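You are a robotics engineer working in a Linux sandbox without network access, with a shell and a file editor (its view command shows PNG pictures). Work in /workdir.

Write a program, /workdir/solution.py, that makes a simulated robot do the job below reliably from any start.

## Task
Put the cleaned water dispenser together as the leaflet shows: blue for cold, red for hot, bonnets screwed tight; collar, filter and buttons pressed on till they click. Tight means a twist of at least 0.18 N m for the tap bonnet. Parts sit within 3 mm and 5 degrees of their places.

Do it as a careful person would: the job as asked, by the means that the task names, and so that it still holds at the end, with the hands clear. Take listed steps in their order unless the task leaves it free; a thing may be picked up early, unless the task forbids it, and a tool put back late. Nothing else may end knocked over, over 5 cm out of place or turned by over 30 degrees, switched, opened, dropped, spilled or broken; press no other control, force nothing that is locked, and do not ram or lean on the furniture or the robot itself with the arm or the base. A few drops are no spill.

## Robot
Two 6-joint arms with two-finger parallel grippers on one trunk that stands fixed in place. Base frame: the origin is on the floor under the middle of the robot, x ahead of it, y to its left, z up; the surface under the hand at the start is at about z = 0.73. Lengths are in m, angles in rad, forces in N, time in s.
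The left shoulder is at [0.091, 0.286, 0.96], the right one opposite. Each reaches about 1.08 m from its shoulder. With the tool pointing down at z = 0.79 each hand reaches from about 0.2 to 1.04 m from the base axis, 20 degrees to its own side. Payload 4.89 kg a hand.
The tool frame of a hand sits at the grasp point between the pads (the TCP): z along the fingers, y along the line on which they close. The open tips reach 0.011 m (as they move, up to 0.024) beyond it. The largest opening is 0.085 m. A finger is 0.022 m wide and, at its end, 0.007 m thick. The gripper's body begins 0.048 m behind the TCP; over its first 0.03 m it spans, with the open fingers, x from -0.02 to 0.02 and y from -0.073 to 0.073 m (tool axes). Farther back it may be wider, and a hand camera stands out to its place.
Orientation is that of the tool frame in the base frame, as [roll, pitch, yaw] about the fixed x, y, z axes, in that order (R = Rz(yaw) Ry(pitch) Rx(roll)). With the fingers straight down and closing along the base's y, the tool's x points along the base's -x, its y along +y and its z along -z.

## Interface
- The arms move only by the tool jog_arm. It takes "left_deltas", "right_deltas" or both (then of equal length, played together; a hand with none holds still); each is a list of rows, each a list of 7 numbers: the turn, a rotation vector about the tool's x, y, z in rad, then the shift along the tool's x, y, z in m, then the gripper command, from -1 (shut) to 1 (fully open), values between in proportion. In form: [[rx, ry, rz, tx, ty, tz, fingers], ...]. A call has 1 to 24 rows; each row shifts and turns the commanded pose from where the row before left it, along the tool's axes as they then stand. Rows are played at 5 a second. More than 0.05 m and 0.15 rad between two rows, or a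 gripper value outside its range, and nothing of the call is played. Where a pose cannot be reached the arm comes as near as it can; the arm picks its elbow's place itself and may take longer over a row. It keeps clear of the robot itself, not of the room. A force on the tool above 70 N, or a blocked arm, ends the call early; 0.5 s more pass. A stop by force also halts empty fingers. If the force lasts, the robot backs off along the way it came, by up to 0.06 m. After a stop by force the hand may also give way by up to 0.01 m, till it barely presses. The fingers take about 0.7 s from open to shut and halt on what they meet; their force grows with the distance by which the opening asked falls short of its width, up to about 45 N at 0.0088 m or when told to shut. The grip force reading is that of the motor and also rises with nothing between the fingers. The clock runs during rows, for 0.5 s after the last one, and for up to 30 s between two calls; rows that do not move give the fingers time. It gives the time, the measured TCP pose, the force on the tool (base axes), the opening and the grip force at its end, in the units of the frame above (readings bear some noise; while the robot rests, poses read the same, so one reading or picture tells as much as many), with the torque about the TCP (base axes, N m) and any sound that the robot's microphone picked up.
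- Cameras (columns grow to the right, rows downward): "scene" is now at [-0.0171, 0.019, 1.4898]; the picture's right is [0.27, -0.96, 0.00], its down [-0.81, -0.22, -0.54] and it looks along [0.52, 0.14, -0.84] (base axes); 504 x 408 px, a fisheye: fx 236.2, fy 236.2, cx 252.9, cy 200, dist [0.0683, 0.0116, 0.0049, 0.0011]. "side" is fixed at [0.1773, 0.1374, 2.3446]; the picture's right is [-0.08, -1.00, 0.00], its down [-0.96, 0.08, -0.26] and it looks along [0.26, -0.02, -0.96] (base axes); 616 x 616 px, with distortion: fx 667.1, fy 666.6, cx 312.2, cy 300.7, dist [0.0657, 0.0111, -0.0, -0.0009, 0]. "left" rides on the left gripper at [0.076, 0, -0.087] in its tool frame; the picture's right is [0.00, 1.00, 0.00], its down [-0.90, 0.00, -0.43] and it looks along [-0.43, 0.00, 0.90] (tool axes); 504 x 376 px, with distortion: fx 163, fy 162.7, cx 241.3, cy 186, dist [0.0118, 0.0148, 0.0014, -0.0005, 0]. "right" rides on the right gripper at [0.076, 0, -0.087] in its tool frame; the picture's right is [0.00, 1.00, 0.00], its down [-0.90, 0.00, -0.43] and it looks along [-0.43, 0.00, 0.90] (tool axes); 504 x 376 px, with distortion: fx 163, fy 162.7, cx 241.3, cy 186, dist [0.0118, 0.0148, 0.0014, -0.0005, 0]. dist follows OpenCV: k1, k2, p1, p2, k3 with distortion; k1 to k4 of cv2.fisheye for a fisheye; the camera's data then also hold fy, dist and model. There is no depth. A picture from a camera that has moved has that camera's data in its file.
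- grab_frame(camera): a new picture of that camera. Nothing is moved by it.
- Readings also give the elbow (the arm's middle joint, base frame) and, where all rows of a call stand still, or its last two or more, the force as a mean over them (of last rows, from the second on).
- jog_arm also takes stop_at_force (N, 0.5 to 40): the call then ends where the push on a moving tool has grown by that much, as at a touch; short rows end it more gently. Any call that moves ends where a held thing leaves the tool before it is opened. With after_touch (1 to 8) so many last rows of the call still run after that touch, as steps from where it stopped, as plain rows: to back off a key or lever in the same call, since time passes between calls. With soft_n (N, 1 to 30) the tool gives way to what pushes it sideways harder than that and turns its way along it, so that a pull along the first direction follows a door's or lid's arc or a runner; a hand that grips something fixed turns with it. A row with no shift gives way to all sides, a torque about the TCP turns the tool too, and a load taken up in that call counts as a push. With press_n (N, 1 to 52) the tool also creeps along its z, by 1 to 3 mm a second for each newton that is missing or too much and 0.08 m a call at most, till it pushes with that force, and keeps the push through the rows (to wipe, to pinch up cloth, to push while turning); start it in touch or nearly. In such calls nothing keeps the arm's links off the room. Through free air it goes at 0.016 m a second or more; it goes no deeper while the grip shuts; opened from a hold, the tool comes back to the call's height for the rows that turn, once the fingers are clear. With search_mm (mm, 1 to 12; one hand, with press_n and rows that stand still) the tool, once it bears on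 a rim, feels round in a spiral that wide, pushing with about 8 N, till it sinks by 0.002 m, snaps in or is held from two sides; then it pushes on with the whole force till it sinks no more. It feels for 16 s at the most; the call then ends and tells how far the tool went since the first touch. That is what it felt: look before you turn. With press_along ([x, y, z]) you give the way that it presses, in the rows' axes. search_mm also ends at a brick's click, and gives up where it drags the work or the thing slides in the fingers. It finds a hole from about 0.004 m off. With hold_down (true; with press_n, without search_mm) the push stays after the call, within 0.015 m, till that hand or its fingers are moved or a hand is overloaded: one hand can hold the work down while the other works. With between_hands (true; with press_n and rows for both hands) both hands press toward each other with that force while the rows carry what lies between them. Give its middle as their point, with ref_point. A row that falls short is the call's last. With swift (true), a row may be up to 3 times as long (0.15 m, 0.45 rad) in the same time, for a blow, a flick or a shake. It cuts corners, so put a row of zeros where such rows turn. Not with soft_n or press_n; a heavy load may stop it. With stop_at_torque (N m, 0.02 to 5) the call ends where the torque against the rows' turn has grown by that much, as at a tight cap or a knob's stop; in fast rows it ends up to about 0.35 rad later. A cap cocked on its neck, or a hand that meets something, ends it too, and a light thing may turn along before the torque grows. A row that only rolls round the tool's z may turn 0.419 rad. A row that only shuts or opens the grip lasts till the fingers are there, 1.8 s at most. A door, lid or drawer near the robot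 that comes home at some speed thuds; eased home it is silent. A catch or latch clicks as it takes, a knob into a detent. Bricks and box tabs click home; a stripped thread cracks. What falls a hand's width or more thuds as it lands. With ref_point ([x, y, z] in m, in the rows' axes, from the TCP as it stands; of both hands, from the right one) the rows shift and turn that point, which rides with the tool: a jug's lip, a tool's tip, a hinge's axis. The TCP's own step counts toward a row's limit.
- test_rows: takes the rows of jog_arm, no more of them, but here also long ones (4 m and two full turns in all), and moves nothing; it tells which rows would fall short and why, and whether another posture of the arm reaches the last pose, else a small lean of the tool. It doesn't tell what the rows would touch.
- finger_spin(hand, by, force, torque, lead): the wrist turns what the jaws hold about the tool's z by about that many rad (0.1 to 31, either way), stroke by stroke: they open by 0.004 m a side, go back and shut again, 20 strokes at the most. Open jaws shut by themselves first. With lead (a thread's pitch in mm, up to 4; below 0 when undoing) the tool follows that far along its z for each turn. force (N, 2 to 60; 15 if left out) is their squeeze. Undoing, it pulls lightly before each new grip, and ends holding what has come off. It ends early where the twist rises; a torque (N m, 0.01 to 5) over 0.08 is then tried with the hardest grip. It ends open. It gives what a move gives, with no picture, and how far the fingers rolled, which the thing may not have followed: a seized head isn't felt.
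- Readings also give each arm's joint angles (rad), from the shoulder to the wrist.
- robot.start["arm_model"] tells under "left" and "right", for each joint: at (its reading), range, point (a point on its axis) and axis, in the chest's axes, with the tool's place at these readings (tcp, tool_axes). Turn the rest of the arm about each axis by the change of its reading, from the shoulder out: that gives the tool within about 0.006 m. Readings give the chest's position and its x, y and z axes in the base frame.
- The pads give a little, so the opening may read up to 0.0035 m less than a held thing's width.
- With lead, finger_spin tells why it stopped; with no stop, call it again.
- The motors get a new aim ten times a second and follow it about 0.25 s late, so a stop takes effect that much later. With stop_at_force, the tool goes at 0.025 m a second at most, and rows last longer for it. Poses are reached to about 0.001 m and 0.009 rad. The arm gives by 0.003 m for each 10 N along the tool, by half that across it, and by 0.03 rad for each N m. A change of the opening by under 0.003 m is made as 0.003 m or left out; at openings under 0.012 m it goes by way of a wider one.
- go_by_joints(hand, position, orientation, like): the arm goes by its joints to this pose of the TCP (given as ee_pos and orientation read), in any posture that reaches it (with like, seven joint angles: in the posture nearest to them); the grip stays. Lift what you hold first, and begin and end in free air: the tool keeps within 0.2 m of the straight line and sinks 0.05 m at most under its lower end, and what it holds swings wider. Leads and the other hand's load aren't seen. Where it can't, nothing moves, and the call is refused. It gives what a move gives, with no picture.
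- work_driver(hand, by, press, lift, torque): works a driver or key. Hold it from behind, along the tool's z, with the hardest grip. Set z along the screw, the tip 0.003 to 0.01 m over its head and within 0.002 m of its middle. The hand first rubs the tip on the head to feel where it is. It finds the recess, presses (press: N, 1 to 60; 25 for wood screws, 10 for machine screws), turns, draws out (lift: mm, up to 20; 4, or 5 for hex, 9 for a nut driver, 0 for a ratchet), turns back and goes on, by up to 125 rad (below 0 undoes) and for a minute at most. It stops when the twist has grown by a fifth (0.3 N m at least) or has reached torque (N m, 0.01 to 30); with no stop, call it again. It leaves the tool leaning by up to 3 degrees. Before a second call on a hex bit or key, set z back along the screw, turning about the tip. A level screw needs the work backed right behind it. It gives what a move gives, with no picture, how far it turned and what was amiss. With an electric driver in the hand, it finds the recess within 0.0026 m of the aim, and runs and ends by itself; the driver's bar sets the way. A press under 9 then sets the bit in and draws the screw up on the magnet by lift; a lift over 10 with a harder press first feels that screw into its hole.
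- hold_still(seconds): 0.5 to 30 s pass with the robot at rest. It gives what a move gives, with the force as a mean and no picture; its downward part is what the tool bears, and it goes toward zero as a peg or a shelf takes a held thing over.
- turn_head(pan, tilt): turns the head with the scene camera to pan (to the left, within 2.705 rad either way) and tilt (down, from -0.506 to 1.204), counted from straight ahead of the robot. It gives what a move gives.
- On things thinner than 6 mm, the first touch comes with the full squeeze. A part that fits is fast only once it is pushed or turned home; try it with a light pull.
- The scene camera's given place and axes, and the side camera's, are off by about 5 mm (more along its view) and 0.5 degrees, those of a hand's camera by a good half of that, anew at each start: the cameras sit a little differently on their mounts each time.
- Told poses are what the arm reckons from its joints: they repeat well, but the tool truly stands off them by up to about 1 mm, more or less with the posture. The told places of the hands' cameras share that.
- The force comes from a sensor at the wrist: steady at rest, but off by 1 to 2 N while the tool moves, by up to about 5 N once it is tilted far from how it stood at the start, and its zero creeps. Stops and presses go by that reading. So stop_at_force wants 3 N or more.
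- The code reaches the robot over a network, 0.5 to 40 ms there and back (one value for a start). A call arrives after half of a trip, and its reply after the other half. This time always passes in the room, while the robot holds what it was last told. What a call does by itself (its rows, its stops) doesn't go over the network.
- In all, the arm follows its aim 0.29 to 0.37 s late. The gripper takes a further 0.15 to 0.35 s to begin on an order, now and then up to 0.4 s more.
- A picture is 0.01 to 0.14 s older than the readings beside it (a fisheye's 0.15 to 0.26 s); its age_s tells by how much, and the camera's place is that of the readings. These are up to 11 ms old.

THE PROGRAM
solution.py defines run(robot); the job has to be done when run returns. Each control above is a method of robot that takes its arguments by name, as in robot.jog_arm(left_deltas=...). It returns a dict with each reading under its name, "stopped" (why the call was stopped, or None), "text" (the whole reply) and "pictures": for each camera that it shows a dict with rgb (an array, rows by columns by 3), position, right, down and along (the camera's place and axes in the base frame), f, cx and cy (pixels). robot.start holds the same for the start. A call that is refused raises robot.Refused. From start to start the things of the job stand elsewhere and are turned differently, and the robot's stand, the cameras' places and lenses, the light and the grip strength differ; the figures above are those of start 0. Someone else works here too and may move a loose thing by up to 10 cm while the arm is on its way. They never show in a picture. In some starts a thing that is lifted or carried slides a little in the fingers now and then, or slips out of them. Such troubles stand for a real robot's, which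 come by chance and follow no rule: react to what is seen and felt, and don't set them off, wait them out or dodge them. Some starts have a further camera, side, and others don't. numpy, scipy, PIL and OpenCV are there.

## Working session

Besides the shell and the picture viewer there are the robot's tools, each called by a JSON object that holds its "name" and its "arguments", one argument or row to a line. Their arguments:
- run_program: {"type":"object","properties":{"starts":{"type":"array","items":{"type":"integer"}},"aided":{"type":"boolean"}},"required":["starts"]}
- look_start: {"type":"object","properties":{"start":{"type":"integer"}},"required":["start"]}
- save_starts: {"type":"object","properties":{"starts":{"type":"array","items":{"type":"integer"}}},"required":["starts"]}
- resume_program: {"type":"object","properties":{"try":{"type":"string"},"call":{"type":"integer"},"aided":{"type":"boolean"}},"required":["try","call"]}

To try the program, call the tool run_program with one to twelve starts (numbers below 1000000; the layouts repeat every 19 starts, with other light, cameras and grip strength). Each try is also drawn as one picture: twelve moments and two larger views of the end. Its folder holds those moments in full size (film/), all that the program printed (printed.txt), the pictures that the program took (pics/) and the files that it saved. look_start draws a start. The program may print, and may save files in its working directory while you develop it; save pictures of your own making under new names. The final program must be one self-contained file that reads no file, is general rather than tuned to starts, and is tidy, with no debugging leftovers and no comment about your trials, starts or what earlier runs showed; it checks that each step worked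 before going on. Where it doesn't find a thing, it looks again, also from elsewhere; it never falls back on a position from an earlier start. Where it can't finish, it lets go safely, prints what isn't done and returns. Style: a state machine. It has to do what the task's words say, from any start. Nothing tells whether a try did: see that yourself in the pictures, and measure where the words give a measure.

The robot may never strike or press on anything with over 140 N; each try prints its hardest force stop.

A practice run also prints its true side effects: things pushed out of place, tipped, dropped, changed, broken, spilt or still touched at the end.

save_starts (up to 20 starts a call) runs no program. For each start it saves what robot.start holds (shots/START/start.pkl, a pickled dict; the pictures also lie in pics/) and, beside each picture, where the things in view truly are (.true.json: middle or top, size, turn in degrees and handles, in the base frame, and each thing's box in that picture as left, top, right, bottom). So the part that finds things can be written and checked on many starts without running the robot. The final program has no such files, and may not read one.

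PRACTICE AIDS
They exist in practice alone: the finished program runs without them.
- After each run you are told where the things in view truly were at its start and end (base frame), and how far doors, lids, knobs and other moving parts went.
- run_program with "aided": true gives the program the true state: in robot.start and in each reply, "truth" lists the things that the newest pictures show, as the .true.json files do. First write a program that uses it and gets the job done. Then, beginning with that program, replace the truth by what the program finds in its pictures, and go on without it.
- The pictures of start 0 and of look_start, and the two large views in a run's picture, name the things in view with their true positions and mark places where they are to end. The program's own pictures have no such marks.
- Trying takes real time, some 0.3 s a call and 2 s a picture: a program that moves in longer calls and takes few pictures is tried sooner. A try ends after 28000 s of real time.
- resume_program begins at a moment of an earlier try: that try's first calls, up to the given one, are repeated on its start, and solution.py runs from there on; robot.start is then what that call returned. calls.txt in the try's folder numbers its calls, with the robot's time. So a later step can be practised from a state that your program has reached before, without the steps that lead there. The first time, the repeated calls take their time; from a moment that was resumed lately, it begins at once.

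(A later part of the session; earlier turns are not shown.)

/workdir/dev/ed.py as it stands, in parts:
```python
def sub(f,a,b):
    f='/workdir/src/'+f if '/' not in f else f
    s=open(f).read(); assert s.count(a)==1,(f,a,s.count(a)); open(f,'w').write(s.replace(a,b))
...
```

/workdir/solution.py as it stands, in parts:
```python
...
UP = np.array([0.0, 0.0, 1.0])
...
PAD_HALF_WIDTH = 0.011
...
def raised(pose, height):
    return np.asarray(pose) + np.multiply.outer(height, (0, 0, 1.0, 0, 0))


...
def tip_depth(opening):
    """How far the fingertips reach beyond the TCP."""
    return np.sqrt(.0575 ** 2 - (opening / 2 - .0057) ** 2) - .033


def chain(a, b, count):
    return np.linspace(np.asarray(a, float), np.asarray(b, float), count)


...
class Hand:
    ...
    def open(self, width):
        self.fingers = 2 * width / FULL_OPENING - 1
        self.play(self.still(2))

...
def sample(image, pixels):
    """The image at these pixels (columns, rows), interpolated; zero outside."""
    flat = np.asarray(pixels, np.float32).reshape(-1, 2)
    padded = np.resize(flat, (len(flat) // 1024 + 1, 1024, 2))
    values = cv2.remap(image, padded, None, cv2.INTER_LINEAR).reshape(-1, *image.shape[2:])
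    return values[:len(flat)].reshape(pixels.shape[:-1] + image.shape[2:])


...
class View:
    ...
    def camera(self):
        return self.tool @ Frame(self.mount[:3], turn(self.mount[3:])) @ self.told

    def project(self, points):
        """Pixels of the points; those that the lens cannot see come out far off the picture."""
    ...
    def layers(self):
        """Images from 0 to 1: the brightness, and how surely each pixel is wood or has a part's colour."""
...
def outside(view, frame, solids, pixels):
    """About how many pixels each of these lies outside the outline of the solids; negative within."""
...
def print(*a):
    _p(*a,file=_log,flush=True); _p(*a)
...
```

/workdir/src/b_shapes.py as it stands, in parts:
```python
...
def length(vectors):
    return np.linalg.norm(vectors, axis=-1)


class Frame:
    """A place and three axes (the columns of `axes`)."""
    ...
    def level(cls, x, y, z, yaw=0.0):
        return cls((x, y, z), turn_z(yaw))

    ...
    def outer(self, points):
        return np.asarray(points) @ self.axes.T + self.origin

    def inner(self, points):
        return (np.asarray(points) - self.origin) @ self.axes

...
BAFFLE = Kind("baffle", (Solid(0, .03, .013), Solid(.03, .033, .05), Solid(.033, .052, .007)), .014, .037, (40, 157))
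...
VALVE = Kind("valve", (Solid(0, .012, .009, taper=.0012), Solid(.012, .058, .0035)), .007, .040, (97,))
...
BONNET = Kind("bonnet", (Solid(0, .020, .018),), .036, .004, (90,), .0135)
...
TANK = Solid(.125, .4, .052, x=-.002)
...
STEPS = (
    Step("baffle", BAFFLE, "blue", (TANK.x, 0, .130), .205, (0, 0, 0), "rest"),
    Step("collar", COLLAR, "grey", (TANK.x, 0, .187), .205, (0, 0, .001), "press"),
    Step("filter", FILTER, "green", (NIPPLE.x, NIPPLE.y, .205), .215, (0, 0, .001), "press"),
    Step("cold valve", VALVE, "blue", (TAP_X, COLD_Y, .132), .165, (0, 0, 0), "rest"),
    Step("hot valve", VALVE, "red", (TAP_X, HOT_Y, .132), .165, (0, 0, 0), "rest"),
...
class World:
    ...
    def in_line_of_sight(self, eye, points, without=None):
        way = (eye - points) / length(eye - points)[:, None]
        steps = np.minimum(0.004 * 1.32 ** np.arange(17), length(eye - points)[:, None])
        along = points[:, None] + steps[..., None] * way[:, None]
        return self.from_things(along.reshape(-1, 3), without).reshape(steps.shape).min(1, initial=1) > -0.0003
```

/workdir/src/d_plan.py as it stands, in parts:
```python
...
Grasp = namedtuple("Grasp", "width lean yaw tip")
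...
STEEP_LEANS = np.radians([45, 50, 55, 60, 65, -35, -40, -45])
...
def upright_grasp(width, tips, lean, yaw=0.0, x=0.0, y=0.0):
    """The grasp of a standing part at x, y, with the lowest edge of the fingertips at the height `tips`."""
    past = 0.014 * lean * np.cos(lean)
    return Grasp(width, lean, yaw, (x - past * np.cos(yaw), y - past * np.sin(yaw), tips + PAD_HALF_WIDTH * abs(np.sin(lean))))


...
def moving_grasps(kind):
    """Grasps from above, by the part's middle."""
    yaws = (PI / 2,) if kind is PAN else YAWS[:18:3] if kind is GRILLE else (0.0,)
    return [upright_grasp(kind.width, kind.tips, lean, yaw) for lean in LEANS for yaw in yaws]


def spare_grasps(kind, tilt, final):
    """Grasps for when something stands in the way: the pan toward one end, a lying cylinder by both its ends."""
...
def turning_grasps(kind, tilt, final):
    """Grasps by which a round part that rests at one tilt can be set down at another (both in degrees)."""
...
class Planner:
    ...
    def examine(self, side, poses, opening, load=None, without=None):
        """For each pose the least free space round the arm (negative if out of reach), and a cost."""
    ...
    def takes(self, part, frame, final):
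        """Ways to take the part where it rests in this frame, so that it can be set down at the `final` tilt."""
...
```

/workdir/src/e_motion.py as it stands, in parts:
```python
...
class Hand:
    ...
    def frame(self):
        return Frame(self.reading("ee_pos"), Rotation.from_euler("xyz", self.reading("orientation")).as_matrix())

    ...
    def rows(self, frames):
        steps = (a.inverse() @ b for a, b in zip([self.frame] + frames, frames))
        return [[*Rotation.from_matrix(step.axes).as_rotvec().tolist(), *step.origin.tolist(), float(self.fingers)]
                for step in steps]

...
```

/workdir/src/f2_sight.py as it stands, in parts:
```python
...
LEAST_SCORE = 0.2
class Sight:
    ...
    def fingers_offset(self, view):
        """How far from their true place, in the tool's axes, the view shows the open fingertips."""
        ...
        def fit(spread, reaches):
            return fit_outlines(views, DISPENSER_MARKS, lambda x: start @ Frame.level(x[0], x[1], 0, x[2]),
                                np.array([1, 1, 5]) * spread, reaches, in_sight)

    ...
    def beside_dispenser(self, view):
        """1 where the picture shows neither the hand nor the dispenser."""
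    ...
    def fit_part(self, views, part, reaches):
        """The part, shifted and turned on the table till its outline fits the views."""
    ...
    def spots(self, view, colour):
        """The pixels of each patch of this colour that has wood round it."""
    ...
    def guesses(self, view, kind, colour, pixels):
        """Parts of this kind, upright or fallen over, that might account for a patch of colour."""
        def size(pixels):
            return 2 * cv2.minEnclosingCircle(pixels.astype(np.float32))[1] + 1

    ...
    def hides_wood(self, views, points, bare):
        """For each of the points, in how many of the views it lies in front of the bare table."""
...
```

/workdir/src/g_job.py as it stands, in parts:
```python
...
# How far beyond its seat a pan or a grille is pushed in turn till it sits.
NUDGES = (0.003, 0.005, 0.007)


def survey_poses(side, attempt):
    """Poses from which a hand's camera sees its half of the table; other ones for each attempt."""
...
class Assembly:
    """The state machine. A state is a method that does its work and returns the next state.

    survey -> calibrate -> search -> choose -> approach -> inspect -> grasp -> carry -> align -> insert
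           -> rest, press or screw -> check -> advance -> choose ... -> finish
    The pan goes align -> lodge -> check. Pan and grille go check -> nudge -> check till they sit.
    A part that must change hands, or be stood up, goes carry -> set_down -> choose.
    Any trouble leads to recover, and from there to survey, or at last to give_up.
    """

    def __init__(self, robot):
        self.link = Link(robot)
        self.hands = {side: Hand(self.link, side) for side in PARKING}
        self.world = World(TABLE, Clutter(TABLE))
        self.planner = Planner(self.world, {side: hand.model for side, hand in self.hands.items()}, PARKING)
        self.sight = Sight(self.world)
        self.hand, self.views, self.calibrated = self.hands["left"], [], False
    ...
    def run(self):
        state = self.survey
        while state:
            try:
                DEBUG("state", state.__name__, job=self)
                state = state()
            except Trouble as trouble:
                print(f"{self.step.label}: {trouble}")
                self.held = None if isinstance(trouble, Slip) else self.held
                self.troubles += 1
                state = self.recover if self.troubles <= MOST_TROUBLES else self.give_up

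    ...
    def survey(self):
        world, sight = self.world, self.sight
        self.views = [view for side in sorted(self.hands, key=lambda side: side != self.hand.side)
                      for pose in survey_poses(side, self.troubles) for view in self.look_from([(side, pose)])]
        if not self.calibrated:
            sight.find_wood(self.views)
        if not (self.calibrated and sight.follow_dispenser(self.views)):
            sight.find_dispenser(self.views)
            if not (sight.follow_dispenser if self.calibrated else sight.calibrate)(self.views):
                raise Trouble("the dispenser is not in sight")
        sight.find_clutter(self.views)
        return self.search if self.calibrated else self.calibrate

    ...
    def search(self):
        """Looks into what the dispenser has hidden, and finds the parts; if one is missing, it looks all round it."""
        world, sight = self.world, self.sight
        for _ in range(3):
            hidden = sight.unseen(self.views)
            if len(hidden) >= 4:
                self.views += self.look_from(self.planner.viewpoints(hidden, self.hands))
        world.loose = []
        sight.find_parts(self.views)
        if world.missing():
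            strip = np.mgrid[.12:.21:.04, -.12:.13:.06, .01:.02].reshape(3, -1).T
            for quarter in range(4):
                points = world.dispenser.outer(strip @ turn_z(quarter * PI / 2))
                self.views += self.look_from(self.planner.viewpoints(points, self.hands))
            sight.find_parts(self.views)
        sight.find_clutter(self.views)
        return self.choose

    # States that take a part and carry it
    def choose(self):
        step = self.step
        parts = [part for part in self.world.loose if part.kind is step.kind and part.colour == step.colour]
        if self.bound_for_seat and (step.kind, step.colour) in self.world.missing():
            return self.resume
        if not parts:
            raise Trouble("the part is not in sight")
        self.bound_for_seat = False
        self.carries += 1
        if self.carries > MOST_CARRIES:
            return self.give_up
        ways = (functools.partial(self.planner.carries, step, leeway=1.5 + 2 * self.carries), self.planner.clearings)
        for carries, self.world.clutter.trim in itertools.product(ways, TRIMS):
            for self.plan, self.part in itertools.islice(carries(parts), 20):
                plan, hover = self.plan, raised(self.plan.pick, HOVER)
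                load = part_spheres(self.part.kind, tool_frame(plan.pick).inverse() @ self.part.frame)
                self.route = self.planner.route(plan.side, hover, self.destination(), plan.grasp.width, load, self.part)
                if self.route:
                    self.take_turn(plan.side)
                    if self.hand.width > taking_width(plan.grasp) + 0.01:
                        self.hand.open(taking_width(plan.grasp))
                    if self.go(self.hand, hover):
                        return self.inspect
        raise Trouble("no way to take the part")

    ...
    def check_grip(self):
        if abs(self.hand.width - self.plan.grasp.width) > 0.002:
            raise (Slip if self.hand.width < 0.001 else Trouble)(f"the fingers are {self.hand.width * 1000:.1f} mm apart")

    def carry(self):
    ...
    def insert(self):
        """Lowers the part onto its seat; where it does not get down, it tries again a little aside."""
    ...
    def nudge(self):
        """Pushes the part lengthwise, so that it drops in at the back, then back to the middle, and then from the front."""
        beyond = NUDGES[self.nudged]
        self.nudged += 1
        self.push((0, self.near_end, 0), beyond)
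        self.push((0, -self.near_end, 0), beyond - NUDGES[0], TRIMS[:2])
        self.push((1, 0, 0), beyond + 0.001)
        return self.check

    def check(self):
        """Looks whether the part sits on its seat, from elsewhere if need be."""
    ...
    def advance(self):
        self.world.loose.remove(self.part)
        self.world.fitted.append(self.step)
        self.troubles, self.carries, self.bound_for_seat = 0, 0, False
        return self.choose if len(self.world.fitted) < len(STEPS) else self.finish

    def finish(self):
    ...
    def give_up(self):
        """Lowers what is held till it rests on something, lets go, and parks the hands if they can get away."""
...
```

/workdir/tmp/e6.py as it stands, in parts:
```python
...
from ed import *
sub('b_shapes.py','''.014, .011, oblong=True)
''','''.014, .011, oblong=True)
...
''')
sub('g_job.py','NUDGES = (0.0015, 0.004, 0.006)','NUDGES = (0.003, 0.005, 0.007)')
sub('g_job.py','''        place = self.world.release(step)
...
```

```bash
cd /workdir; cat src/f2_sight.py
```

```text
# ------------------------------------------------------------------------------------------------
# Finding the things
# ------------------------------------------------------------------------------------------------

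def disc(z, radius, x=0.0, y=0.0):
    return Solid(z, z, radius, x=x, y=y)


def circle(radius, z, count):
    angle = np.arange(count) * 2 * PI / count
    return np.c_[radius * np.cos(angle), radius * np.sin(angle), np.full(count, z)]


DISPENSER_MARKS = [(Solid(BODY.z1, BODY.z1, BODY.radius, BODY.dx, BODY.dy), "bright", 1),
                   (disc(BODY.z1, TANK.radius, TANK.x), "bright", -1), (LEDGE, "bright", 1),
                   *((disc(TAP_TOP, radius, TAP_X, y), "bright", sign)
                     for y in (COLD_Y, HOT_Y) for radius, sign in ((.0133, 1), (.0096, -1)))]
BAFFLE_HOLES = ((24, .0385, .034), (12, .023, .034))  # for each ring: the number of holes, its radius and its height
LEAST_SCORE = 0.2


class Sight:
    """Keeps the world up to date from pictures of the hand cameras."""

    def __init__(self, world):
        self.world = world
        self.mounts = {"left": np.zeros(6), "right": np.zeros(6)}
        self.woods = {"left": np.zeros(3), "right": np.zeros(3)}

    def find_wood(self, views):
        """Most of what lies at the table's height is wood, and the rest is cooler; that tells each camera's colours."""
        plane = np.mgrid[.4:.9:.01, -.55:.55:.01, 0:1].reshape(3, -1).T + self.world.table * UP
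        for wood in self.woods.values():
            shown = [tones(sample(view.rgb, pixels))[sample(view.clear, pixels) > 0.99]
                     for view in views if view.wood is wood for pixels in [view.project(plane)]]
            if not shown:
                raise Trouble("a camera has not seen the table")
            wood[:] = commonest(np.vstack(shown), np.quantile(np.vstack(shown), 0.7, axis=0))

    def find_dispenser(self, views):
        """Looks for the white top with its dark tank, and then for the side that has the taps."""
        world, cell = self.world, 0.005
        plane = np.moveaxis(np.mgrid[0.1:1.2:cell, -0.8:0.8:cell, 0:1], 0, -1)[:, :, 0] + (world.table + BODY.z1) * UP
        level = (sum(view.shows("bright", plane) for view in views)
                 / np.maximum(sum(sample(view.clear, view.project(plane)) for view in views), 0.1))
        patch = np.moveaxis(np.mgrid[-24:25, -24:25, 0:1], 0, -1).reshape(-1, 3) * cell + 0.2 * UP
        matches = []
        for yaw in np.arange(30) * PI / 60:
            local = patch @ turn_z(yaw)
            top = (BODY.distance(local) < 0) & (TANK.distance(local) > 0)
            fit = cv2.matchTemplate(level, top.reshape(49, 49).astype(np.float32), cv2.TM_CCOEFF)
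            row, column = np.unravel_index(fit.argmax(), fit.shape)
            matches.append((fit.max(), *plane[row + 24, column + 24, :2], yaw))
        _, x, y, yaw = max(matches)
        middles = [(solid.x, solid.y, (solid.z0 + solid.z1) / 2) for solid in FITTINGS]
        world.dispenser = min((Frame.level(x, y, world.table, yaw + quarter * PI / 2) for quarter in range(4)),
                              key=lambda frame: sum(view.shows("wood", frame.outer(middles)).sum() for view in views))

    def in_sight(self, view, frame, points, _):
        """Whether the camera looks down on each of the points, with nothing in between."""
        eye, points = view.camera.origin, frame.outer(points)
        return self.world.in_line_of_sight(eye, points) & (eye[2] - points[:, 2] > 0.25 * length(eye - points))

    def fingers_offset(self, view):
        """How far from their true place, in the tool's axes, the view shows the open fingertips."""
        bare, tip = copy.copy(view), tip_depth(view.opening)
        bare.clear = np.ones_like(view.clear)
        pads = [(Solid(tip - .03, tip, 0, .0095, .003, -.0022, side * (view.opening / 2 + .0039)), "lit", -1) for side in (-1, 1)]

        def in_sight(_view, _frame, points, _solid):
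            return (points[:, 2] > tip - 1e-5) | (np.abs(points[:, 1]) < view.opening / 2 + .002) & (points[:, 2] > tip - .028)

        frame, _, _ = fit_outlines([bare], pads, lambda x: view.tool @ Frame.level(*x[:3]), np.full(3, 0.004), (8, 5, 3, 2, 2), in_sight)
        return view.tool.inner(frame.origin)

    def calibrate(self, views):
        """The fingertips tell how each camera is shifted on its hand, and the dispenser how it is turned."""
        for mount in self.mounts.values():
            mount[:3] -= np.median([self.fingers_offset(view) for view in views if view.mount is mount] or [np.zeros(3)], axis=0)
        start = self.world.dispenser

        def place(x):
            self.mounts["left"][3:], self.mounts["right"][3:] = x[3:6], x[6:9]
            return start @ Frame.level(x[0], x[1], 0, x[2])

        spread = np.r_[0.003, 0.003, 0.015, np.full(6, 0.002)]
        self.world.dispenser, _, share = fit_outlines(views, DISPENSER_MARKS, place, spread,
                                                      (10, 7, 5, 3, 2, 1.5, 1.5), self.in_sight)
        DEBUG("calibrated", round(share, 2))
        return share > 0.5

    def follow_dispenser(self, views, held=None):
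        """Corrects the dispenser's place, by more if a little does not do; tells whether it is still about there."""
        start = self.world.dispenser

        def in_sight(view, frame, points, solid):
            seen = self.in_sight(view, frame, points, solid)
            return seen if held is None else seen & (outside(view, held.frame, held.kind.solids, view.project(frame.outer(points))) > 4)

        def fit(spread, reaches):
            return fit_outlines(views, DISPENSER_MARKS, lambda x: start @ Frame.level(x[0], x[1], 0, x[2]),
                                np.array([1, 1, 5]) * spread, reaches, in_sight)

        frame, expected, share = fit(0.0003, (4, 2, 1.5))
        if expected >= 60 and share < 0.7:
            wide = fit(0.003, (14, 10, 7, 5, 3, 2, 1.5))
            frame, expected, share = wide if wide[2] > max(share + 0.15, 0.6) else (frame, expected, share)
        DEBUG("dispenser", start.inner(frame.origin) * 1e3, round(np.degrees(wrap(frame.yaw - start.yaw)), 2), expected, round(share, 2))
        if expected >= 60 and share > 0.5:
            self.world.dispenser = frame
        return expected < 60 or share > 0.35

    def beside_dispenser(self, view):
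        """1 where the picture shows neither the hand nor the dispenser."""
        if "beside" not in view.layers:
            hidden = np.zeros(view.clear.shape, np.uint8)
            for solid in (BODY, *FITTINGS):
                corners = self.world.dispenser.outer(solid.corners)
                paint_hull(hidden, view.project(np.linspace(corners[:32], corners[32:], 4).reshape(-1, 3)))
            view.layers["beside"] = view.clear * (1 - cv2.dilate(hidden, np.ones((3, 3))))
        return view.layers["beside"]

    def mask(self, view, parts):
        """Sets which pixels are `free` for a part that is looked for: those beside the dispenser and these parts."""
        hidden = np.zeros(view.clear.shape, np.uint8)
        for part in parts:
            for solid in part.kind.solids:
                paint_hull(hidden, view.project(part.frame.outer(solid.corners)))
        view.free = self.beside_dispenser(view) * (1 - cv2.dilate(hidden, np.ones((3, 3))))

    def contrast(self, views, part):
        """How much more of its colour there is within the part's outline than round it, and the weight of the views."""
        total = weights = 0.0
        for view in views:
            corners = view.project(part.frame.outer(np.vstack([solid.corners for solid in part.kind.solids])))
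            pixels = np.linspace(corners.min(0) - 5, corners.max(0) + 5, 36)
            pixels = np.stack(np.meshgrid(*pixels.T), -1).reshape(-1, 2)
            clear = sample(view.free, pixels) > 0.99
            if clear.mean() < 0.2:
                continue
            distance = outside(view, part.frame, part.kind.solids, pixels)
            inner, ring = clear & (distance < 0), clear & (distance > 1) & (distance < 4)
            if inner.any() and ring.any():
                colour = sample(view.layers[part.colour], pixels)
                weight = sample(view.layers["wood"], pixels[ring]).mean() ** 4 * (inner.sum() / np.sum(distance < 0)) ** 2
                weight *= (0.5 / length(view.camera.origin - part.middle)) ** 2
                total, weights = total + weight * (colour[inner].mean() - colour[ring].mean()), weights + weight
        return total / (weights + 0.05), weights

    def fit_part(self, views, part, reaches):
        """The part, shifted and turned on the table till its outline fits the views."""
        def place(x):
            return Frame.level(*(part.middle + (x[0], x[1], 0)), x[2]) @ Frame(part.frame.origin - part.middle, part.frame.axes)

        def in_sight(view, frame, points, solid):
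            pixels = view.project(frame.outer(points))
            others = [other for other in part.kind.solids if other is not solid]
            in_own_shadow = (part.colour == "dark") & (frame.outer(points)[:, 2] < self.world.table + 0.001)
            return (outside(view, frame, others, pixels) > 1) & (sample(view.free, pixels) > 0.99) & ~in_own_shadow

        marks = [(solid, part.colour, 1) for solid in part.kind.solids]
        spread = np.array([0.005, 0.005, 0.3 if part.has_heading else 1e-6])
        part = Part(part.kind, part.colour, *fit_outlines(views, marks, place, spread, reaches, in_sight, bleed=0.5))
        part.score = part.share * self.contrast(views, part)[0]
        return part

    def follow(self, view, part, doubt=False):
        """Corrects the part's place, and if in `doubt` the way that it rests; tells whether it is still about there."""
        self.mask(view, [other for other in self.world.loose if other is not part])
        shapes = (GRILLE, GRILLE_TOP) if part.kind is GRILLE else (part.kind,)  # its sides may be lost in shadow
        found = max((self.fit_part([view], replace(part, kind=kind), (8, 4, 2, 2)) for kind in shapes), key=lambda fit: fit.share)
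        for pixels in self.spots(view, part.colour) if doubt else ():
            if length(pixels - view.project(part.middle)).min() < 8:
                for guess in self.guesses(view, part.kind, part.colour, pixels):
                    rival = self.fit_part([view], guess, (4, 3, 2, 2))
                    DEBUG("rival", round(np.degrees(rival.frame.tilt)), round(rival.score, 2), round(found.score, 2)) if rival.score > found.score - 0.05 and abs(np.sin(rival.frame.tilt) - np.sin(found.frame.tilt)) > .1 else None
                    if rival.score > found.score + 0.1:
                        found, part.foot_known = rival, False
        DEBUG("follow", part.kind.name, (found.middle - part.middle) * 1e3, found.edges, round(found.share, 2), part=found)
        if found.edges < 10:
            return not self.gone(view, part)
        there = found.share > (0.3 if part.kind is SPRING else 0.45)
        part.frame = found.frame if there else part.frame
        return there

    def socket_depth(self, view, part, z):
        """How much darker the end face at the height z is within the socket's rim than round it."""
        rings = np.array([circle(part.kind.socket + beyond, z, 12) for beyond in (-0.0022, 0.0022)])
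        shifts = np.moveaxis(np.mgrid[-2:3, -2:3, 0:1], 0, -1).reshape(-1, 1, 1, 3) * 0.0006
        light = np.log(sample(view.rgb, view.project(part.frame.outer(rings + shifts))).sum(-1) + 20)
        return (light[:, 1] - light[:, 0]).mean(1).max()

    def find_foot(self, view, part):
        """Where an end of the part faces the camera, tells by the socket whether that is its foot."""
        eye = view.camera.origin - part.middle
        facing = eye @ part.frame.axes[:, 2] / length(eye)
        if part.kind.socket and abs(facing) > 0.5 and not (part.foot_known and part.has_heading):
            depth = self.socket_depth(view, part, part.kind.height * (facing > 0))
            DEBUG("socket", round(facing, 2), round(depth, 2))
            if (depth > 0.2) == (facing > 0):
                part.swap_ends()
            part.foot_known = True

    def shown(self, view, points):
        return self.world.in_line_of_sight(view.camera.origin, points) & (sample(view.clear, view.project(points)) > 0.99)

    def seated(self, view, step, slack=0.0):
        """Whether the view shows the step's part on its seat; None if it does not show enough of that place."""
        seat = self.world.seat(step)
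        tests = {BAFFLE: self.holes_in_place, SPRING: self.coils_in_place, GRILLE: self.grille_in_place,
                 PAN: functools.partial(self.pan_in_place, slack=slack)}
        if step.kind in tests:
            return tests[step.kind](view, seat)
        points = seat.outer(np.vstack([circle(0.7 * solid.radius, solid.z1, 16) for solid in step.kind.solids]))
        points = points[self.shown(view, points)]
        DEBUG("seated", len(points), round(float(view.shows(step.colour, points).mean()), 2) if len(points) else None)
        return bool(np.quantile(view.shows(step.colour, points), 0.8) > 0.5) if len(points) >= 4 else None

    def holes_in_place(self, view, seat):
        """The baffle sits if its holes show as an even ripple along the rings where they belong."""
        shifts = np.mgrid[-2:3, -2:3, 0:1].reshape(3, -1).T[:, None] * 0.001
        match, ripples = 0.0, []
        for count, radius, height in BAFFLE_HOLES:
            ring = seat.outer(circle(radius, height, 8 * count))
            mouth = seat.inner(view.on_level(view.project(ring), self.world.table + BODY.z1))
            shown = ndimage.minimum_filter1d(self.shown(view, ring) & (length(mouth[:, :2]) < TANK.radius - 0.003), 9, mode="wrap")
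            light = np.log(sample(view.layers["bright"], view.project(ring + shifts)) + 0.02)
            ripples.append((light - ndimage.uniform_filter1d(light, 8, mode="wrap"))[:, shown])
            match += np.abs(ripples[-1] @ np.exp(0.25j * PI * np.flatnonzero(shown)))
        ripple = np.hstack(ripples)
        DEBUG("holes", ripple.shape[1], round(np.max(match / (length(ripple) * np.sqrt(ripple.shape[1] / 2) + 1e-9)), 2))
        return bool(np.any(match > 0.75 * length(ripple) * np.sqrt(ripple.shape[1] / 2))) if ripple.shape[1] >= 50 else None

    def coils_in_place(self, view, seat):
        """A tap's mouth is dark, unless a spring shines in it."""
        height = self.world.table + TAP_TOP - seat.origin[2]
        rings = seat.outer([circle(radius, height, 24) for radius in (.005, .006, .007, .0115)])
        if self.shown(view, rings[-1]).mean() < 0.75:
            return None
        pale = sample(view.rgb.min(-1), view.project(rings))
        DEBUG("coils", round(float(pale[:-1].mean() / np.median(pale[-1])), 2))
        return bool(pale[:-1].mean() > 0.3 * np.median(pale[-1]))

    def fit_plate(self, view, seat, solid, sign):
        return fit_outlines([view], [(solid, "bright", sign)], lambda x: seat @ Frame.level(x[0], x[1], 0, x[2]),
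                            np.array([0.001, 0.001, 0.01]), (3, 2, 1.5), self.in_sight, bleed=0.3)

    def pan_in_place(self, view, seat, slack):
        """The pan sits if its outline shows at the height of the seat, and close to it."""
        frame, expected, share = self.fit_plate(view, seat, PAN.solids[0], -1)
        DEBUG("seated", seat.inner(frame.origin) * 1e3, expected, round(share, 2))
        near = np.all(np.abs(seat.inner(frame.origin)[:2]) < (0.002 + slack, 0.004))
        return bool(near and share > 0.8) if expected >= 40 else None

    def grille_in_place(self, view, seat):
        """The grille sits if its outline shows at the height of the seat, with the pan's dark rim all round it."""
        top = GRILLE_TOP.solids[0]
        frame, expected, share = self.fit_plate(view, seat, top, 1)
        points, outward = outline(view, frame, top)
        if expected < 0.7 * len(points):
            return None
        pixels = view.project(frame.outer(points))[:, None] + np.arange(-3, 3.1, 0.5)[:, None] * outward[:, None]
        light = sample(view.layers["lit"], pixels[self.shown(view, frame.outer(points))])
        rim = ndimage.median_filter(light[:, 6:].min(1) / (light[:, :6].max(1) + 1e-6), 7, mode="wrap")
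        DEBUG("seated", seat.inner(frame.origin) * 1e3, expected, len(points), round(share, 2), round(float(rim.max()), 2))
        return bool(length(seat.inner(frame.origin)) < 0.006 and share > 0.93 and rim.max() < 0.68)

    def gone(self, view, part):
        """Whether the view shows bare wood where the part should be."""
        core = part.frame.outer([(0, 0, (solid.z0 + solid.z1) / 2) for solid in part.kind.solids])
        ring = view.project(core)[:, None] + 2.0 * np.array([(0, 0), (1, 0), (-1, 0), (0, 1), (0, -1)])
        near = length(view.camera.origin - part.middle) < 0.4
        return near and sample((view.layers["wood"] - view.layers[part.colour]) * view.clear, ring).min() > 0.9

    def spots(self, view, colour):
        """The pixels of each patch of this colour that has wood round it."""
        labels, _ = ndimage.label(view.layers[colour] * view.free > 0.4)
        for label, box in enumerate(ndimage.find_objects(labels), 1):
            box = tuple(slice(max(side.start - 4, 0), side.stop + 4) for side in box)
            if np.sum(labels[box] == label) >= 8:
                spot = ndimage.binary_fill_holes(labels[box] == label)
                ring = np.abs(ndimage.distance_transform_edt(~spot) - 2.75) < 1.25
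                if np.sum((view.layers["wood"][box] * view.free[box])[ring]) > 0.4 * ring.sum():
                    yield np.argwhere(spot)[::spot.sum() // 400 + 1, ::-1] + (box[1].start, box[0].start)

    def guesses(self, view, kind, colour, pixels):
        """Parts of this kind, upright or fallen over, that might account for a patch of colour."""
        def size(pixels):
            return 2 * cv2.minEnclosingCircle(pixels.astype(np.float32))[1] + 1

        table, corners = self.world.table, np.vstack([solid.corners for solid in kind.solids])
        for tilt in np.radians([0, *kind.tilts]):
            middle = Part(kind, colour, kind.resting(0, 0, table, 0, tilt)).middle
            points = view.on_level(pixels, middle[2])[:, :2]
            longest = np.linalg.eigh(np.cov(points.T))[1][:, 1]
            yaw = np.arctan2(longest[1], longest[0]) + PI / 2 * kind.oblong
            centre = cv2.minEnclosingCircle(points.astype(np.float32))[0]
            spins = np.arange(1 if tilt == 0 else 4 if len(kind.solids) == 1 else 8) * PI / 4
            parts = [Part(kind, colour, kind.resting(*centre, table, yaw + spin, tilt)) for spin in spins]
            parts = [part for part in parts if 0.65 < size(pixels) / size(view.project(part.frame.outer(corners))) < 1.4]
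            for part in parts:
                part.score = self.contrast([view], part)[0]
            yield from sorted(parts, key=lambda part: part.score)[-1:]

    def find_parts(self, views):
        """Looks for the parts that are missing, beside those that are known."""
        world = self.world
        wanted = world.missing()
        for view in views:
            self.mask(view, world.loose)
        guesses = [part for view in views for colour in {colour for _, colour in wanted} for pixels in self.spots(view, colour)
                   for kind in {kind for kind, its in wanted if its == colour} for part in self.guesses(view, kind, colour, pixels)]
        tried, found = [], []
        for part in sorted(guesses, key=lambda part: -part.score):
            alike = [other for other in tried + found if (other.kind, other.colour) == (part.kind, part.colour)
                     and length(other.middle - part.middle) < 0.008 and other.frame.axes[:, 2] @ part.frame.axes[:, 2] > 0.8]
            if part.score > LEAST_SCORE and not alike:
                best = sorted(views, key=lambda view: -self.contrast([view], part)[1])[:6]
                tried.append(part)
                found.append(self.fit_part(best, part, (4, 3, 2)))
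        for part in sorted(found, key=lambda part: -part.score * (1.25 if part.frame.tilt < 0.1 else 1.0)):
            apart = world.from_things(part_spheres(part.kind, part.frame)[:, :3], horizon=0.01).min() > 0.001
            if part.score > LEAST_SCORE * (2 if part.kind is BONNET else 1) and apart and (part.kind, part.colour) in wanted:
                wanted.remove((part.kind, part.colour))
                world.loose.append(part)

    def find_clutter(self, views):
        """Space through which wood is seen is empty. What remains, and stands on the table, is clutter."""
        world, clutter = self.world, self.world.clutter
        taken = clutter.low.copy()
        for view in views:
            wood = cv2.erode(view.layers["wood"] * view.clear, np.ones((3, 3)))
            taken[taken] = sample(wood, view.project(clutter.cells[taken])) < 0.7
        labels, _ = ndimage.label(ndimage.binary_opening(~taken[..., 0], iterations=2))
        if not labels.any():
            raise Trouble("the table is not in sight")
        bare = labels == np.bincount(labels[labels > 0]).argmax()
        tabletop = np.zeros(labels.shape, np.uint8)
        paint_hull(tabletop, cv2.boxPoints(cv2.minAreaRect(np.argwhere(bare)[:, ::-1].astype(np.float32))))
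        taken[taken] = world.from_things(clutter.cells[taken], horizon=0.02) > 0.012
        feet = taken[..., 0] & ndimage.binary_erosion(tabletop, iterations=2)
        feet[feet] = world.from_things(clutter.cells[..., 2, :][feet], horizon=0.02) > 0.012
        labels, count = ndimage.label(ndimage.binary_opening(feet, np.ones((2, 2))))
        stands = np.zeros(labels.shape, np.uint8)
        for label in range(1, count + 1):
            paint_hull(stands, np.argwhere(labels == label)[:, ::-1])
        taken &= ndimage.binary_dilation(stands, iterations=2)[..., None]
        solid = np.logical_and.accumulate(taken, axis=2)
        floating = taken & ~solid
        solid[floating] = self.hides_wood(views, clutter.cells[floating], ndimage.binary_erosion(bare, iterations=2)) >= 2
        clutter.fill(ndimage.binary_dilation(solid, np.ones((3, 3, 3)), iterations=3, mask=taken), tabletop)
        across = clutter.cells[..., 0, 1][tabletop > 0]
        world.sides = (min(across.min(), -0.6), max(across.max(), 0.6))

    def hides_wood(self, views, points, bare):
        """For each of the points, in how many of the views it lies in front of the bare table."""
        world, count = self.world, np.zeros(len(points), int)
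        for view in views:
            eye = view.camera.origin
            ground = eye + (points - eye) * (eye[2] - world.table) / np.maximum(eye[2] - points[:, 2:], 1e-3)
            cells = (ground - world.clutter.corner)[:, 1::-1] / Clutter.CELL
            count += sample(bare.astype(np.float32), cells) * sample(self.beside_dispenser(view), view.project(points)) > 0.99
        return count

    def unseen(self, views):
        """Points of the largest patch of the table that the dispenser has hidden from all the views."""
        clutter = self.world.clutter
        hidden = clutter.field[..., 0] < 0
        for view in views:
            points = clutter.cells[..., 0, :][hidden]
            hidden[hidden] = (sample(self.beside_dispenser(view), view.project(points)) < 0.99)
        labels, _ = ndimage.label(hidden)
        return clutter.cells[..., 0, :][hidden & (labels == np.bincount(labels[hidden], minlength=1).argmax())]
```

```bash
cd /workdir; mkdir -p bak/src_v8; cp src/*.py bak/src_v8/; rm -rf runs/025_*; cat > dev/final.py <<'E'
import ast,glob
src=''.join(open(f).read() for f in sorted(glob.glob('/workdir/src/*.py')))
tree=ast.parse(src); drop=set()
def isdbg(v):
    return isinstance(v,ast.Call) and getattr(v.func,'id','')=='DEBUG' or isinstance(v,ast.IfExp) and isdbg(v.body)
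for n in ast.walk(tree):
    if isinstance(n,ast.Expr) and isdbg(n.value): drop|=set(range(n.lineno,n.end_lineno+1))
    if isinstance(n,ast.FunctionDef) and n.name=='DEBUG': drop|=set(range(n.lineno-2,n.end_lineno+1))
out=''.join(l for i,l in enumerate(src.splitlines(True),1) if i not in drop)
ast.parse(out); assert 'DEBUG' not in out
open('/workdir/solution.py','w').write(out); print(len(out.splitlines()),'lines')
E
python dev/final.py; python -m pyflakes solution.py; python -m pycodestyle --max-line-length=120 solution.py | head; awk 'length>120{print FILENAME":"FNR": "length}' solution.py | wc -l; awk 'length>120{print FNR": "$0}' solution.py
```

```text
2006 lines
33
302:         gap = np.minimum(points[:, 2] - self.table, np.minimum(points[:, 1] - self.sides[0], self.sides[1] - points[:, 1]))
496:     return Grasp(width, lean, yaw, (x - past * np.cos(yaw), y - past * np.sin(yaw), tips + PAD_HALF_WIDTH * abs(np.sin(lean))))
532:         return [upright_grasp(kind.width, kind.tips, lean, PI / 2, 0.0, y) for lean in LEANS for y in (-.045, -.025, .025, .045)]
565:                 best = np.argmax(able * (np.minimum(held, .014) + np.minimum(room, .004) - 0.05 * np.abs(core[..., 0].mean(1))))
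631:             cost[able] = np.maximum(cost[able], self.examine(side, raised(poses[able], lift), opening, None, without)[1])
706:         for grasps in (turning_grasps(kind, tilt, final) if tilt else moving_grasps(kind), spare_grasps(kind, tilt, final)):
720:                 options = (Carry(cost + more + later, side, grasp, pick, place, frame) for cost, side, grasp, pick in takes[:8]
736:             final = min(round(np.degrees(part.frame.tilt)), 80 if part.kind is BAFFLE else 97 if part.kind is VALVE else 90)
745:         worth = sighted.reshape(len(eyes), -1) * np.maximum(-rays @ facing / length(rays), 0) ** 2 / (length(rays) + 0.2)
750:             gain = np.sum(worth * ((np.abs(x) < 0.45 * z) & (np.abs(y) < 0.8 * z)) * z / length(rays), 1) * (1 - 0.15 * abs(lean))
761:         tips = np.mgrid[-PAD_HALF_WIDTH:PAD_HALF_WIDTH:23j, -.007:.007:2j, -.012:0:13j].reshape(3, -1).T + tip_depth(0.0) * UP
764:             poses = np.vstack([holding_poses(contact, YAWS, upright_grasp(0, 0, lean)) for lean in (-0.4, 0.4, *STEEP_LEANS)])
915:         return self.rows([Frame(frame.origin + np.multiply(offset, k / count), frame.axes) for k in range(1, count + 1)])
1203:         pads = [(Solid(tip - .03, tip, 0, .0095, .003, -.0022, side * (view.opening / 2 + .0039)), "lit", -1) for side in (-1, 1)]
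1206:             return (points[:, 2] > tip - 1e-5) | (np.abs(points[:, 1]) < view.opening / 2 + .002) & (points[:, 2] > tip - .028)
1208:         frame, _, _ = fit_outlines([bare], pads, lambda x: view.tool @ Frame.level(*x[:3]), np.full(3, 0.004), (8, 5, 3, 2, 2), in_sight)
1214:             mount[:3] -= np.median([self.fingers_offset(view) for view in views if view.mount is mount] or [np.zeros(3)], axis=0)
1232:             return seen if held is None else seen & (outside(view, held.frame, held.kind.solids, view.project(frame.outer(points))) > 4)
1278:                 weight = sample(view.layers["wood"], pixels[ring]).mean() ** 4 * (inner.sum() / np.sum(distance < 0)) ** 2
1286:             return Frame.level(*(part.middle + (x[0], x[1], 0)), x[2]) @ Frame(part.frame.origin - part.middle, part.frame.axes)
1304:         found = max((self.fit_part([view], replace(part, kind=kind), (8, 4, 2, 2)) for kind in shapes), key=lambda fit: fit.share)
1335:         return self.world.in_line_of_sight(view.camera.origin, points) & (sample(view.clear, view.project(points)) > 0.99)
1355:             shown = ndimage.minimum_filter1d(self.shown(view, ring) & (length(mouth[:, :2]) < TANK.radius - 0.003), 9, mode="wrap")
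1360:         return bool(np.any(match > 0.75 * length(ripple) * np.sqrt(ripple.shape[1] / 2))) if ripple.shape[1] >= 50 else None
1425:             parts = [part for part in parts if 0.65 < size(pixels) / size(view.project(part.frame.outer(corners))) < 1.4]
1436:         guesses = [part for view in views for colour in {colour for _, colour in wanted} for pixels in self.spots(view, colour)
1437:                    for kind in {kind for kind, its in wanted if its == colour} for part in self.guesses(view, kind, colour, pixels)]
1441:                      and length(other.middle - part.middle) < 0.008 and other.frame.axes[:, 2] @ part.frame.axes[:, 2] > 0.8]
1448:             if part.score > LEAST_SCORE * (2 if part.kind is BONNET else 1) and apart and (part.kind, part.colour) in wanted:
1475:         solid[floating] = self.hides_wood(views, clutter.cells[floating], ndimage.binary_erosion(bare, iterations=2)) >= 2
1487:             count += sample(bare.astype(np.float32), cells) * sample(self.beside_dispenser(view), view.project(points)) > 0.99
1724:             raise (Slip if self.hand.width < 0.001 else Trouble)(f"the fingers are {self.hand.width * 1000:.1f} mm apart")
1912:         """Pushes the part lengthwise, so that it drops in at the back, then back to the middle, and then from the front."""
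python3.13: No module named pyflakes
python3.13: No module named pycodestyle
```

```bash
cd /workdir; cat dev/ed.py; cat > tmp/e1.py <<'E'
import sys; sys.path.insert(0,'dev')
from ed import *
sub('b_shapes.py','''        gap = np.minimum(points[:, 2] - self.table, np.minimum(points[:, 1] - self.sides[0], self.sides[1] - points[:, 1]))
        gap = np.minimum(gap - radii, horizon)
''','''        aside = np.minimum(points[:, 1] - self.sides[0], self.sides[1] - points[:, 1])
        gap = np.minimum(np.minimum(points[:, 2] - self.table, aside) - radii, horizon)
''')
sub('d_plan.py','''    past = 0.014 * lean * np.cos(lean)
    return Grasp(width, lean, yaw, (x - past * np.cos(yaw), y - past * np.sin(yaw), tips + PAD_HALF_WIDTH * abs(np.sin(lean))))
''','''    past, z = 0.014 * lean * np.cos(lean), tips + PAD_HALF_WIDTH * abs(np.sin(lean))
    return Grasp(width, lean, yaw, (x - past * np.cos(yaw), y - past * np.sin(yaw), z))
''')
sub('d_plan.py','''PI / 2, 0.0, y) for lean in LEANS for y in (-.045, -.025, .025, .045)]''','''PI / 2, 0.0, y)
                for lean in LEANS for y in (-.045, -.025, .025, .045)]''')
sub('d_plan.py','''                best = np.argmax(able * (np.minimum(held, .014) + np.minimum(room, .004) - 0.05 * np.abs(core[..., 0].mean(1))))
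''','''                merit = np.minimum(held, .014) + np.minimum(room, .004) - 0.05 * np.abs(core[..., 0].mean(1))
                best = np.argmax(able * merit)
''')
sub('d_plan.py','''            cost[able] = np.maximum(cost[able], self.examine(side, raised(poses[able], lift), opening, None, without)[1])
''','''            _, higher = self.examine(side, raised(poses[able], lift), opening, without=without)
            cost[able] = np.maximum(cost[able], higher)
''')
sub('d_plan.py','''        for grasps in (turning_grasps(kind, tilt, final) if tilt else moving_grasps(kind), spare_grasps(kind, tilt, final)):
''','''        usual = turning_grasps(kind, tilt, final) if tilt else moving_grasps(kind)
        for grasps in (usual, spare_grasps(kind, tilt, final)):
''')
sub('d_plan.py','''pick, place, frame) for cost, side, grasp, pick in takes[:8]
''','''pick, place, frame)
                           for cost, side, grasp, pick in takes[:8]
''')
sub('d_plan.py','''            final = min(round(np.degrees(part.frame.tilt)), 80 if part.kind is BAFFLE else 97 if part.kind is VALVE else 90)
''','''            final = min(round(np.degrees(part.frame.tilt)), {BAFFLE: 80, VALVE: 97}.get(part.kind, 90))
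''')
sub('d_plan.py','''        worth = sighted.reshape(len(eyes), -1) * np.maximum(-rays @ facing / length(rays), 0) ** 2 / (length(rays) + 0.2)
''','''        square_on = np.maximum(-rays @ facing / length(rays), 0) ** 2
        worth = sighted.reshape(len(eyes), -1) * square_on / (length(rays) + 0.2)
''')
sub('d_plan.py','''            gain = np.sum(worth * ((np.abs(x) < 0.45 * z) & (np.abs(y) < 0.8 * z)) * z / length(rays), 1) * (1 - 0.15 * abs(lean))
''','''            framed = (np.abs(x) < 0.45 * z) & (np.abs(y) < 0.8 * z)
            gain = np.sum(worth * framed * z / length(rays), 1) * (1 - 0.15 * abs(lean))
''')
sub('d_plan.py','''.reshape(3, -1).T + tip_depth(0.0) * UP
        options = []
''','''.reshape(3, -1).T
        tips[:, 2] += tip_depth(0.0)
        options = []
''')
sub('d_plan.py','''upright_grasp(0, 0, lean)) for lean in (-0.4, 0.4, *STEEP_LEANS)])''','''upright_grasp(0, 0, lean))
                               for lean in (-0.4, 0.4, *STEEP_LEANS)])''')
sub('e_motion.py','''        return self.rows([Frame(frame.origin + np.multiply(offset, k / count), frame.axes) for k in range(1, count + 1)])
''','''        return self.rows([Frame(at, frame.axes) for at in chain(frame.origin, frame.origin + offset, count + 1)[1:]])
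''')
sub('f2_sight.py','''(view.opening / 2 + .0039)), "lit", -1) for side in (-1, 1)]''','''(view.opening / 2 + .0039)), "lit", -1)
                for side in (-1, 1)]''')
sub('f2_sight.py','''            return (points[:, 2] > tip - 1e-5) | (np.abs(points[:, 1]) < view.opening / 2 + .002) & (points[:, 2] > tip - .028)
''','''            inner_edge = (np.abs(points[:, 1]) < view.opening / 2 + .002) & (points[:, 2] > tip - .028)
            return inner_edge | (points[:, 2] > tip - 1e-5)
''')
sub('f2_sight.py','''np.full(3, 0.004), (8, 5, 3, 2, 2), in_sight)''','''np.full(3, 0.004),
                                   (8, 5, 3, 2, 2), in_sight)''')
sub('f2_sight.py','''            mount[:3] -= np.median([self.fingers_offset(view) for view in views if view.mount is mount] or [np.zeros(3)], axis=0)
''','''            offsets = [self.fingers_offset(view) for view in views if view.mount is mount]
            mount[:3] -= np.median(offsets or [np.zeros(3)], axis=0)
''')
sub('f2_sight.py','''            return seen if held is None else seen & (outside(view, held.frame, held.kind.solids, view.project(frame.outer(points))) > 4)
''','''            if held:
                seen &= outside(view, held.frame, held.kind.solids, view.project(frame.outer(points))) > 4
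            return seen
''')
sub('f2_sight.py','''                weight = sample(view.layers["wood"], pixels[ring]).mean() ** 4 * (inner.sum() / np.sum(distance < 0)) ** 2
                weight *= (0.5 / length(view.camera.origin - part.middle)) ** 2
''','''                weight = sample(view.layers["wood"], pixels[ring]).mean() ** 4
                weight *= (inner.sum() / np.sum(distance < 0) * 0.5 / length(view.camera.origin - part.middle)) ** 2
''')
sub('f2_sight.py','''            return Frame.level(*(part.middle + (x[0], x[1], 0)), x[2]) @ Frame(part.frame.origin - part.middle, part.frame.axes)
''','''            about_middle = Frame(part.frame.origin - part.middle, part.frame.axes)
            return Frame.level(*(part.middle + (x[0], x[1], 0)), x[2]) @ about_middle
''')
sub('f2_sight.py','''        found = max((self.fit_part([view], replace(part, kind=kind), (8, 4, 2, 2)) for kind in shapes), key=lambda fit: fit.share)
''','''        found = max((self.fit_part([view], replace(part, kind=kind), (8, 4, 2, 2)) for kind in shapes),
                    key=lambda fit: fit.share)
''')
sub('f2_sight.py','''        return self.world.in_line_of_sight(view.camera.origin, points) & (sample(view.clear, view.project(points)) > 0.99)
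''','''        in_picture = sample(view.clear, view.project(points)) > 0.99
        return in_picture & self.world.in_line_of_sight(view.camera.origin, points)
''')
sub('f2_sight.py','''            shown = ndimage.minimum_filter1d(self.shown(view, ring) & (length(mouth[:, :2]) < TANK.radius - 0.003), 9, mode="wrap")
''','''            shown = self.shown(view, ring) & (length(mouth[:, :2]) < TANK.radius - 0.003)
            shown = ndimage.minimum_filter1d(shown, 9, mode="wrap")
''')
sub('f2_sight.py','''        return bool(np.any(match > 0.75 * length(ripple) * np.sqrt(ripple.shape[1] / 2))) if ripple.shape[1] >= 50 else None
''','''        points = ripple.shape[1]
        return bool(np.any(match > 0.75 * length(ripple) * np.sqrt(points / 2))) if points >= 50 else None
''')
sub('f2_sight.py','''            parts = [part for part in parts if 0.65 < size(pixels) / size(view.project(part.frame.outer(corners))) < 1.4]
''','''            parts = [part for part in parts
                     if 0.65 < size(pixels) / size(view.project(part.frame.outer(corners))) < 1.4]
''')
sub('f2_sight.py','''        guesses = [part for view in views for colour in {colour for _, colour in wanted} for pixels in self.spots(view, colour)
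                   for kind in {kind for kind, its in wanted if its == colour} for part in self.guesses(view, kind, colour, pixels)]
''','''        guesses = [part for view in views for colour in {colour for _, colour in wanted}
                   for pixels in self.spots(view, colour) for kind in {kind for kind, its in wanted if its == colour}
                   for part in self.guesses(view, kind, colour, pixels)]
''')
sub('f2_sight.py','''                     and length(other.middle - part.middle) < 0.008 and other.frame''','''                     and length(other.middle - part.middle) < 0.008
                     and other.frame''')
sub('f2_sight.py','''            if part.score > LEAST_SCORE * (2 if part.kind is BONNET else 1) and apart and (part.kind, part.colour) in wanted:
''','''            sure = part.score > LEAST_SCORE * (2 if part.kind is BONNET else 1)
            if sure and apart and (part.kind, part.colour) in wanted:
''')
sub('f2_sight.py','''        solid[floating] = self.hides_wood(views, clutter.cells[floating], ndimage.binary_erosion(bare, iterations=2)) >= 2
''','''        surely_bare = ndimage.binary_erosion(bare, iterations=2)
        solid[floating] = self.hides_wood(views, clutter.cells[floating], surely_bare) >= 2
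''')
sub('f2_sight.py','''            count += sample(bare.astype(np.float32), cells) * sample(self.beside_dispenser(view), view.project(points)) > 0.99
''','''            beside = sample(self.beside_dispenser(view), view.project(points))
            count += sample(bare.astype(np.float32), cells) * beside > 0.99
''')
sub('g_job.py','''        if abs(self.hand.width - self.plan.grasp.width) > 0.002:
            raise (Slip if self.hand.width < 0.001 else Trouble)(f"the fingers are {self.hand.width * 1000:.1f} mm apart")
''','''        width = self.hand.width
        if abs(width - self.plan.grasp.width) > 0.002:
            raise (Slip if width < 0.001 else Trouble)(f"the fingers are {width * 1000:.1f} mm apart")
''')
sub('g_job.py','''"""Pushes the part lengthwise, so that it drops in at the back, then back to the middle, and then from the front."""''','''"""Pushes the part lengthwise, so that it drops in at the back, then to the middle, and then from the front."""''')
sub('g_job.py','''    survey -> calibrate -> search -> choose -> approach -> inspect -> grasp -> carry -> align -> insert
           -> rest, press or screw -> check -> advance -> choose ... -> finish
    The pan goes align -> lodge -> check. Pan and grille go check -> nudge -> check till they sit.
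    A part that must change hands, or be stood up, goes carry -> set_down -> choose.
    Any trouble leads to recover, and from there to survey, or at last to give_up.
''','''    survey -> calibrate -> search -> choose -> inspect -> grasp -> carry -> align -> insert
           -> rest, press or screw -> check -> advance -> choose ... -> finish
    The pan goes align -> lodge -> check. Pan and grille go nudge -> check till they sit.
    A part that must change hands, or be stood up, goes carry -> set_down -> choose.
    Any trouble leads to recover, and from there to survey, or at last to give_up.
    A part that has been left at its seat goes choose -> resume -> press, screw or check.
''')
sub('g_job.py','''        step = self.step
        parts = [part for''','''        if len(self.world.fitted) == len(STEPS):
            return self.finish
        step = self.step
        parts = [part for''')
sub('g_job.py','''        return self.choose if len(self.world.fitted) < len(STEPS) else self.finish
''','''        return self.choose
''')
E
python tmp/e1.py; python dev/final.py;  awk 'length>120{print FNR": "$0}' solution.py
cat > dev/unused.py <<'E'
import ast,re,collections
src=open('/workdir/solution.py').read(); t=ast.parse(src)
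for f in ast.walk(t):
    if isinstance(f,ast.FunctionDef):
        st={n.id for n in ast.walk(f) if isinstance(n,ast.Name) and isinstance(n.ctx,ast.Store)}|{a.arg for a in f.args.args}
        ld={n.id for n in ast.walk(f) if isinstance(n,ast.Name) and isinstance(n.ctx,ast.Load)}
        u=[x for x in st-ld if not x.startswith('_') and x not in('self','cls')]
        if u: print(f.name,u)
words=collections.Counter(re.findall(r'[A-Za-z_]\w*',src))
for n in ast.walk(t):
    if isinstance(n,(ast.FunctionDef,ast.ClassDef)) and words[n.name]<2: print('unused def',n.name)
    if isinstance(n,ast.Name) and n.id.isupper() and words[n.id]<2: print('unused const',n.id)
    if isinstance(n,ast.Attribute) and isinstance(n.ctx,ast.Store) and words[n.attr]<2: print('unused attr',n.attr)
    if isinstance(n,(ast.Import,ast.ImportFrom)):
        for a in n.names:
            if words[a.asname or a.name]<2: print('unused import',a.name)
E
python dev/unused.py
```

```text
def sub(f,a,b):
    f='/workdir/src/'+f if '/' not in f else f
    s=open(f).read(); assert s.count(a)==1,(f,a,s.count(a)); open(f,'w').write(s.replace(a,b))
def between(f,a,b,new):
    f='/workdir/src/'+f if '/' not in f else f
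    s=open(f).read(); assert s.count(a)==1,(f,a,s.count(a)); i=s.index(a); j=s.index(b,i+1) if b else len(s); open(f,'w').write(s[:i]+new+s[j:])
2036 lines
survey ['world']
unused def __matmul__
```

```bash
cd /workdir; cat > tmp/e2.py <<'E'
import sys; sys.path.insert(0,'dev')
from ed import *
sub('g_job.py','''        world, sight = self.world, self.sight
        self.views = [view for side''','''        sight = self.sight
        self.views = [view for side''')
sub('g_job.py','''NUDGES = (0.003, 0.005, 0.007)
''','''NUDGES = (0.003, 0.005, 0.007)
# Sums on a picture that shows too little can fail, which is handled like any other trouble.
MISHAPS = (Trouble, ValueError, IndexError, cv2.error)
''')
sub('g_job.py','''            except Trouble as trouble:
                print(f"{self.step''','''            except MISHAPS as trouble:
                print(f"{self.step''')
sub('g_job.py','''        except Trouble as trouble:
            print(trouble)''','''        except MISHAPS as trouble:
            print(trouble)''')
E
python tmp/e2.py; python dev/final.py; python dev/unused.py; grep -n "#" solution.py | grep -v -- "-----" | cut -c1-170; cp solution.py bak/final_v1.py
```

```text
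2038 lines
unused def __matmul__
31:# Shapes of the things
153:# The dispenser's frame lies on the table under the middle of its body, x toward the taps.
165:# A step puts a part's foot at `seat` in the dispenser's frame. On its way down, the foot can first meet
166:# something at the height `meet`. The way down ends at `short` from the seat, and `fastening` does the rest.
318:# Model of the arms
320:# A pose is [x, y, z, yaw, lean]: the jaws always close along a level line, and the tool leans about
321:# that line. With yaw 0 the camera is on the robot's side; a positive lean turns the camera upward.
461:# Planning
464:# How the hand holds a part: the width between the pads and, in the part's frame, the hand's lean and yaw
465:# and the place of the fingertips.
467:# One carry: the hand takes the part at `pick` and sets it down at `place`, on the seat or on `spot`.
836:# Moving the hands
960:# Pictures
1066:# Fitting shapes to pictures
1146:# Finding the things
1162:BAFFLE_HOLES = ((24, .0385, .034), (12, .023, .034))  # for each ring: the number of holes, its radius and its height
1319:        shapes = (GRILLE, GRILLE_TOP) if part.kind is GRILLE else (part.kind,)  # its sides may be lost in shadow
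1528:# The job
1539:# Where a part is tried on its seat in turn: along the pads and across them.
1541:# The grille is laid on the pan's rim this far toward the hand, so that a push from that end makes it drop in.
1543:# How far beyond its seat a pan or a grille is pushed in turn till it sits.
1545:# Sums on a picture that shows too little can fail, which is handled like any other trouble.
1600:    # Getting about and looking
1641:    # States that find out how things stand
1686:    # States that take a part and carry it
1779:    # States that fit the part
1979:    # States after trouble
```

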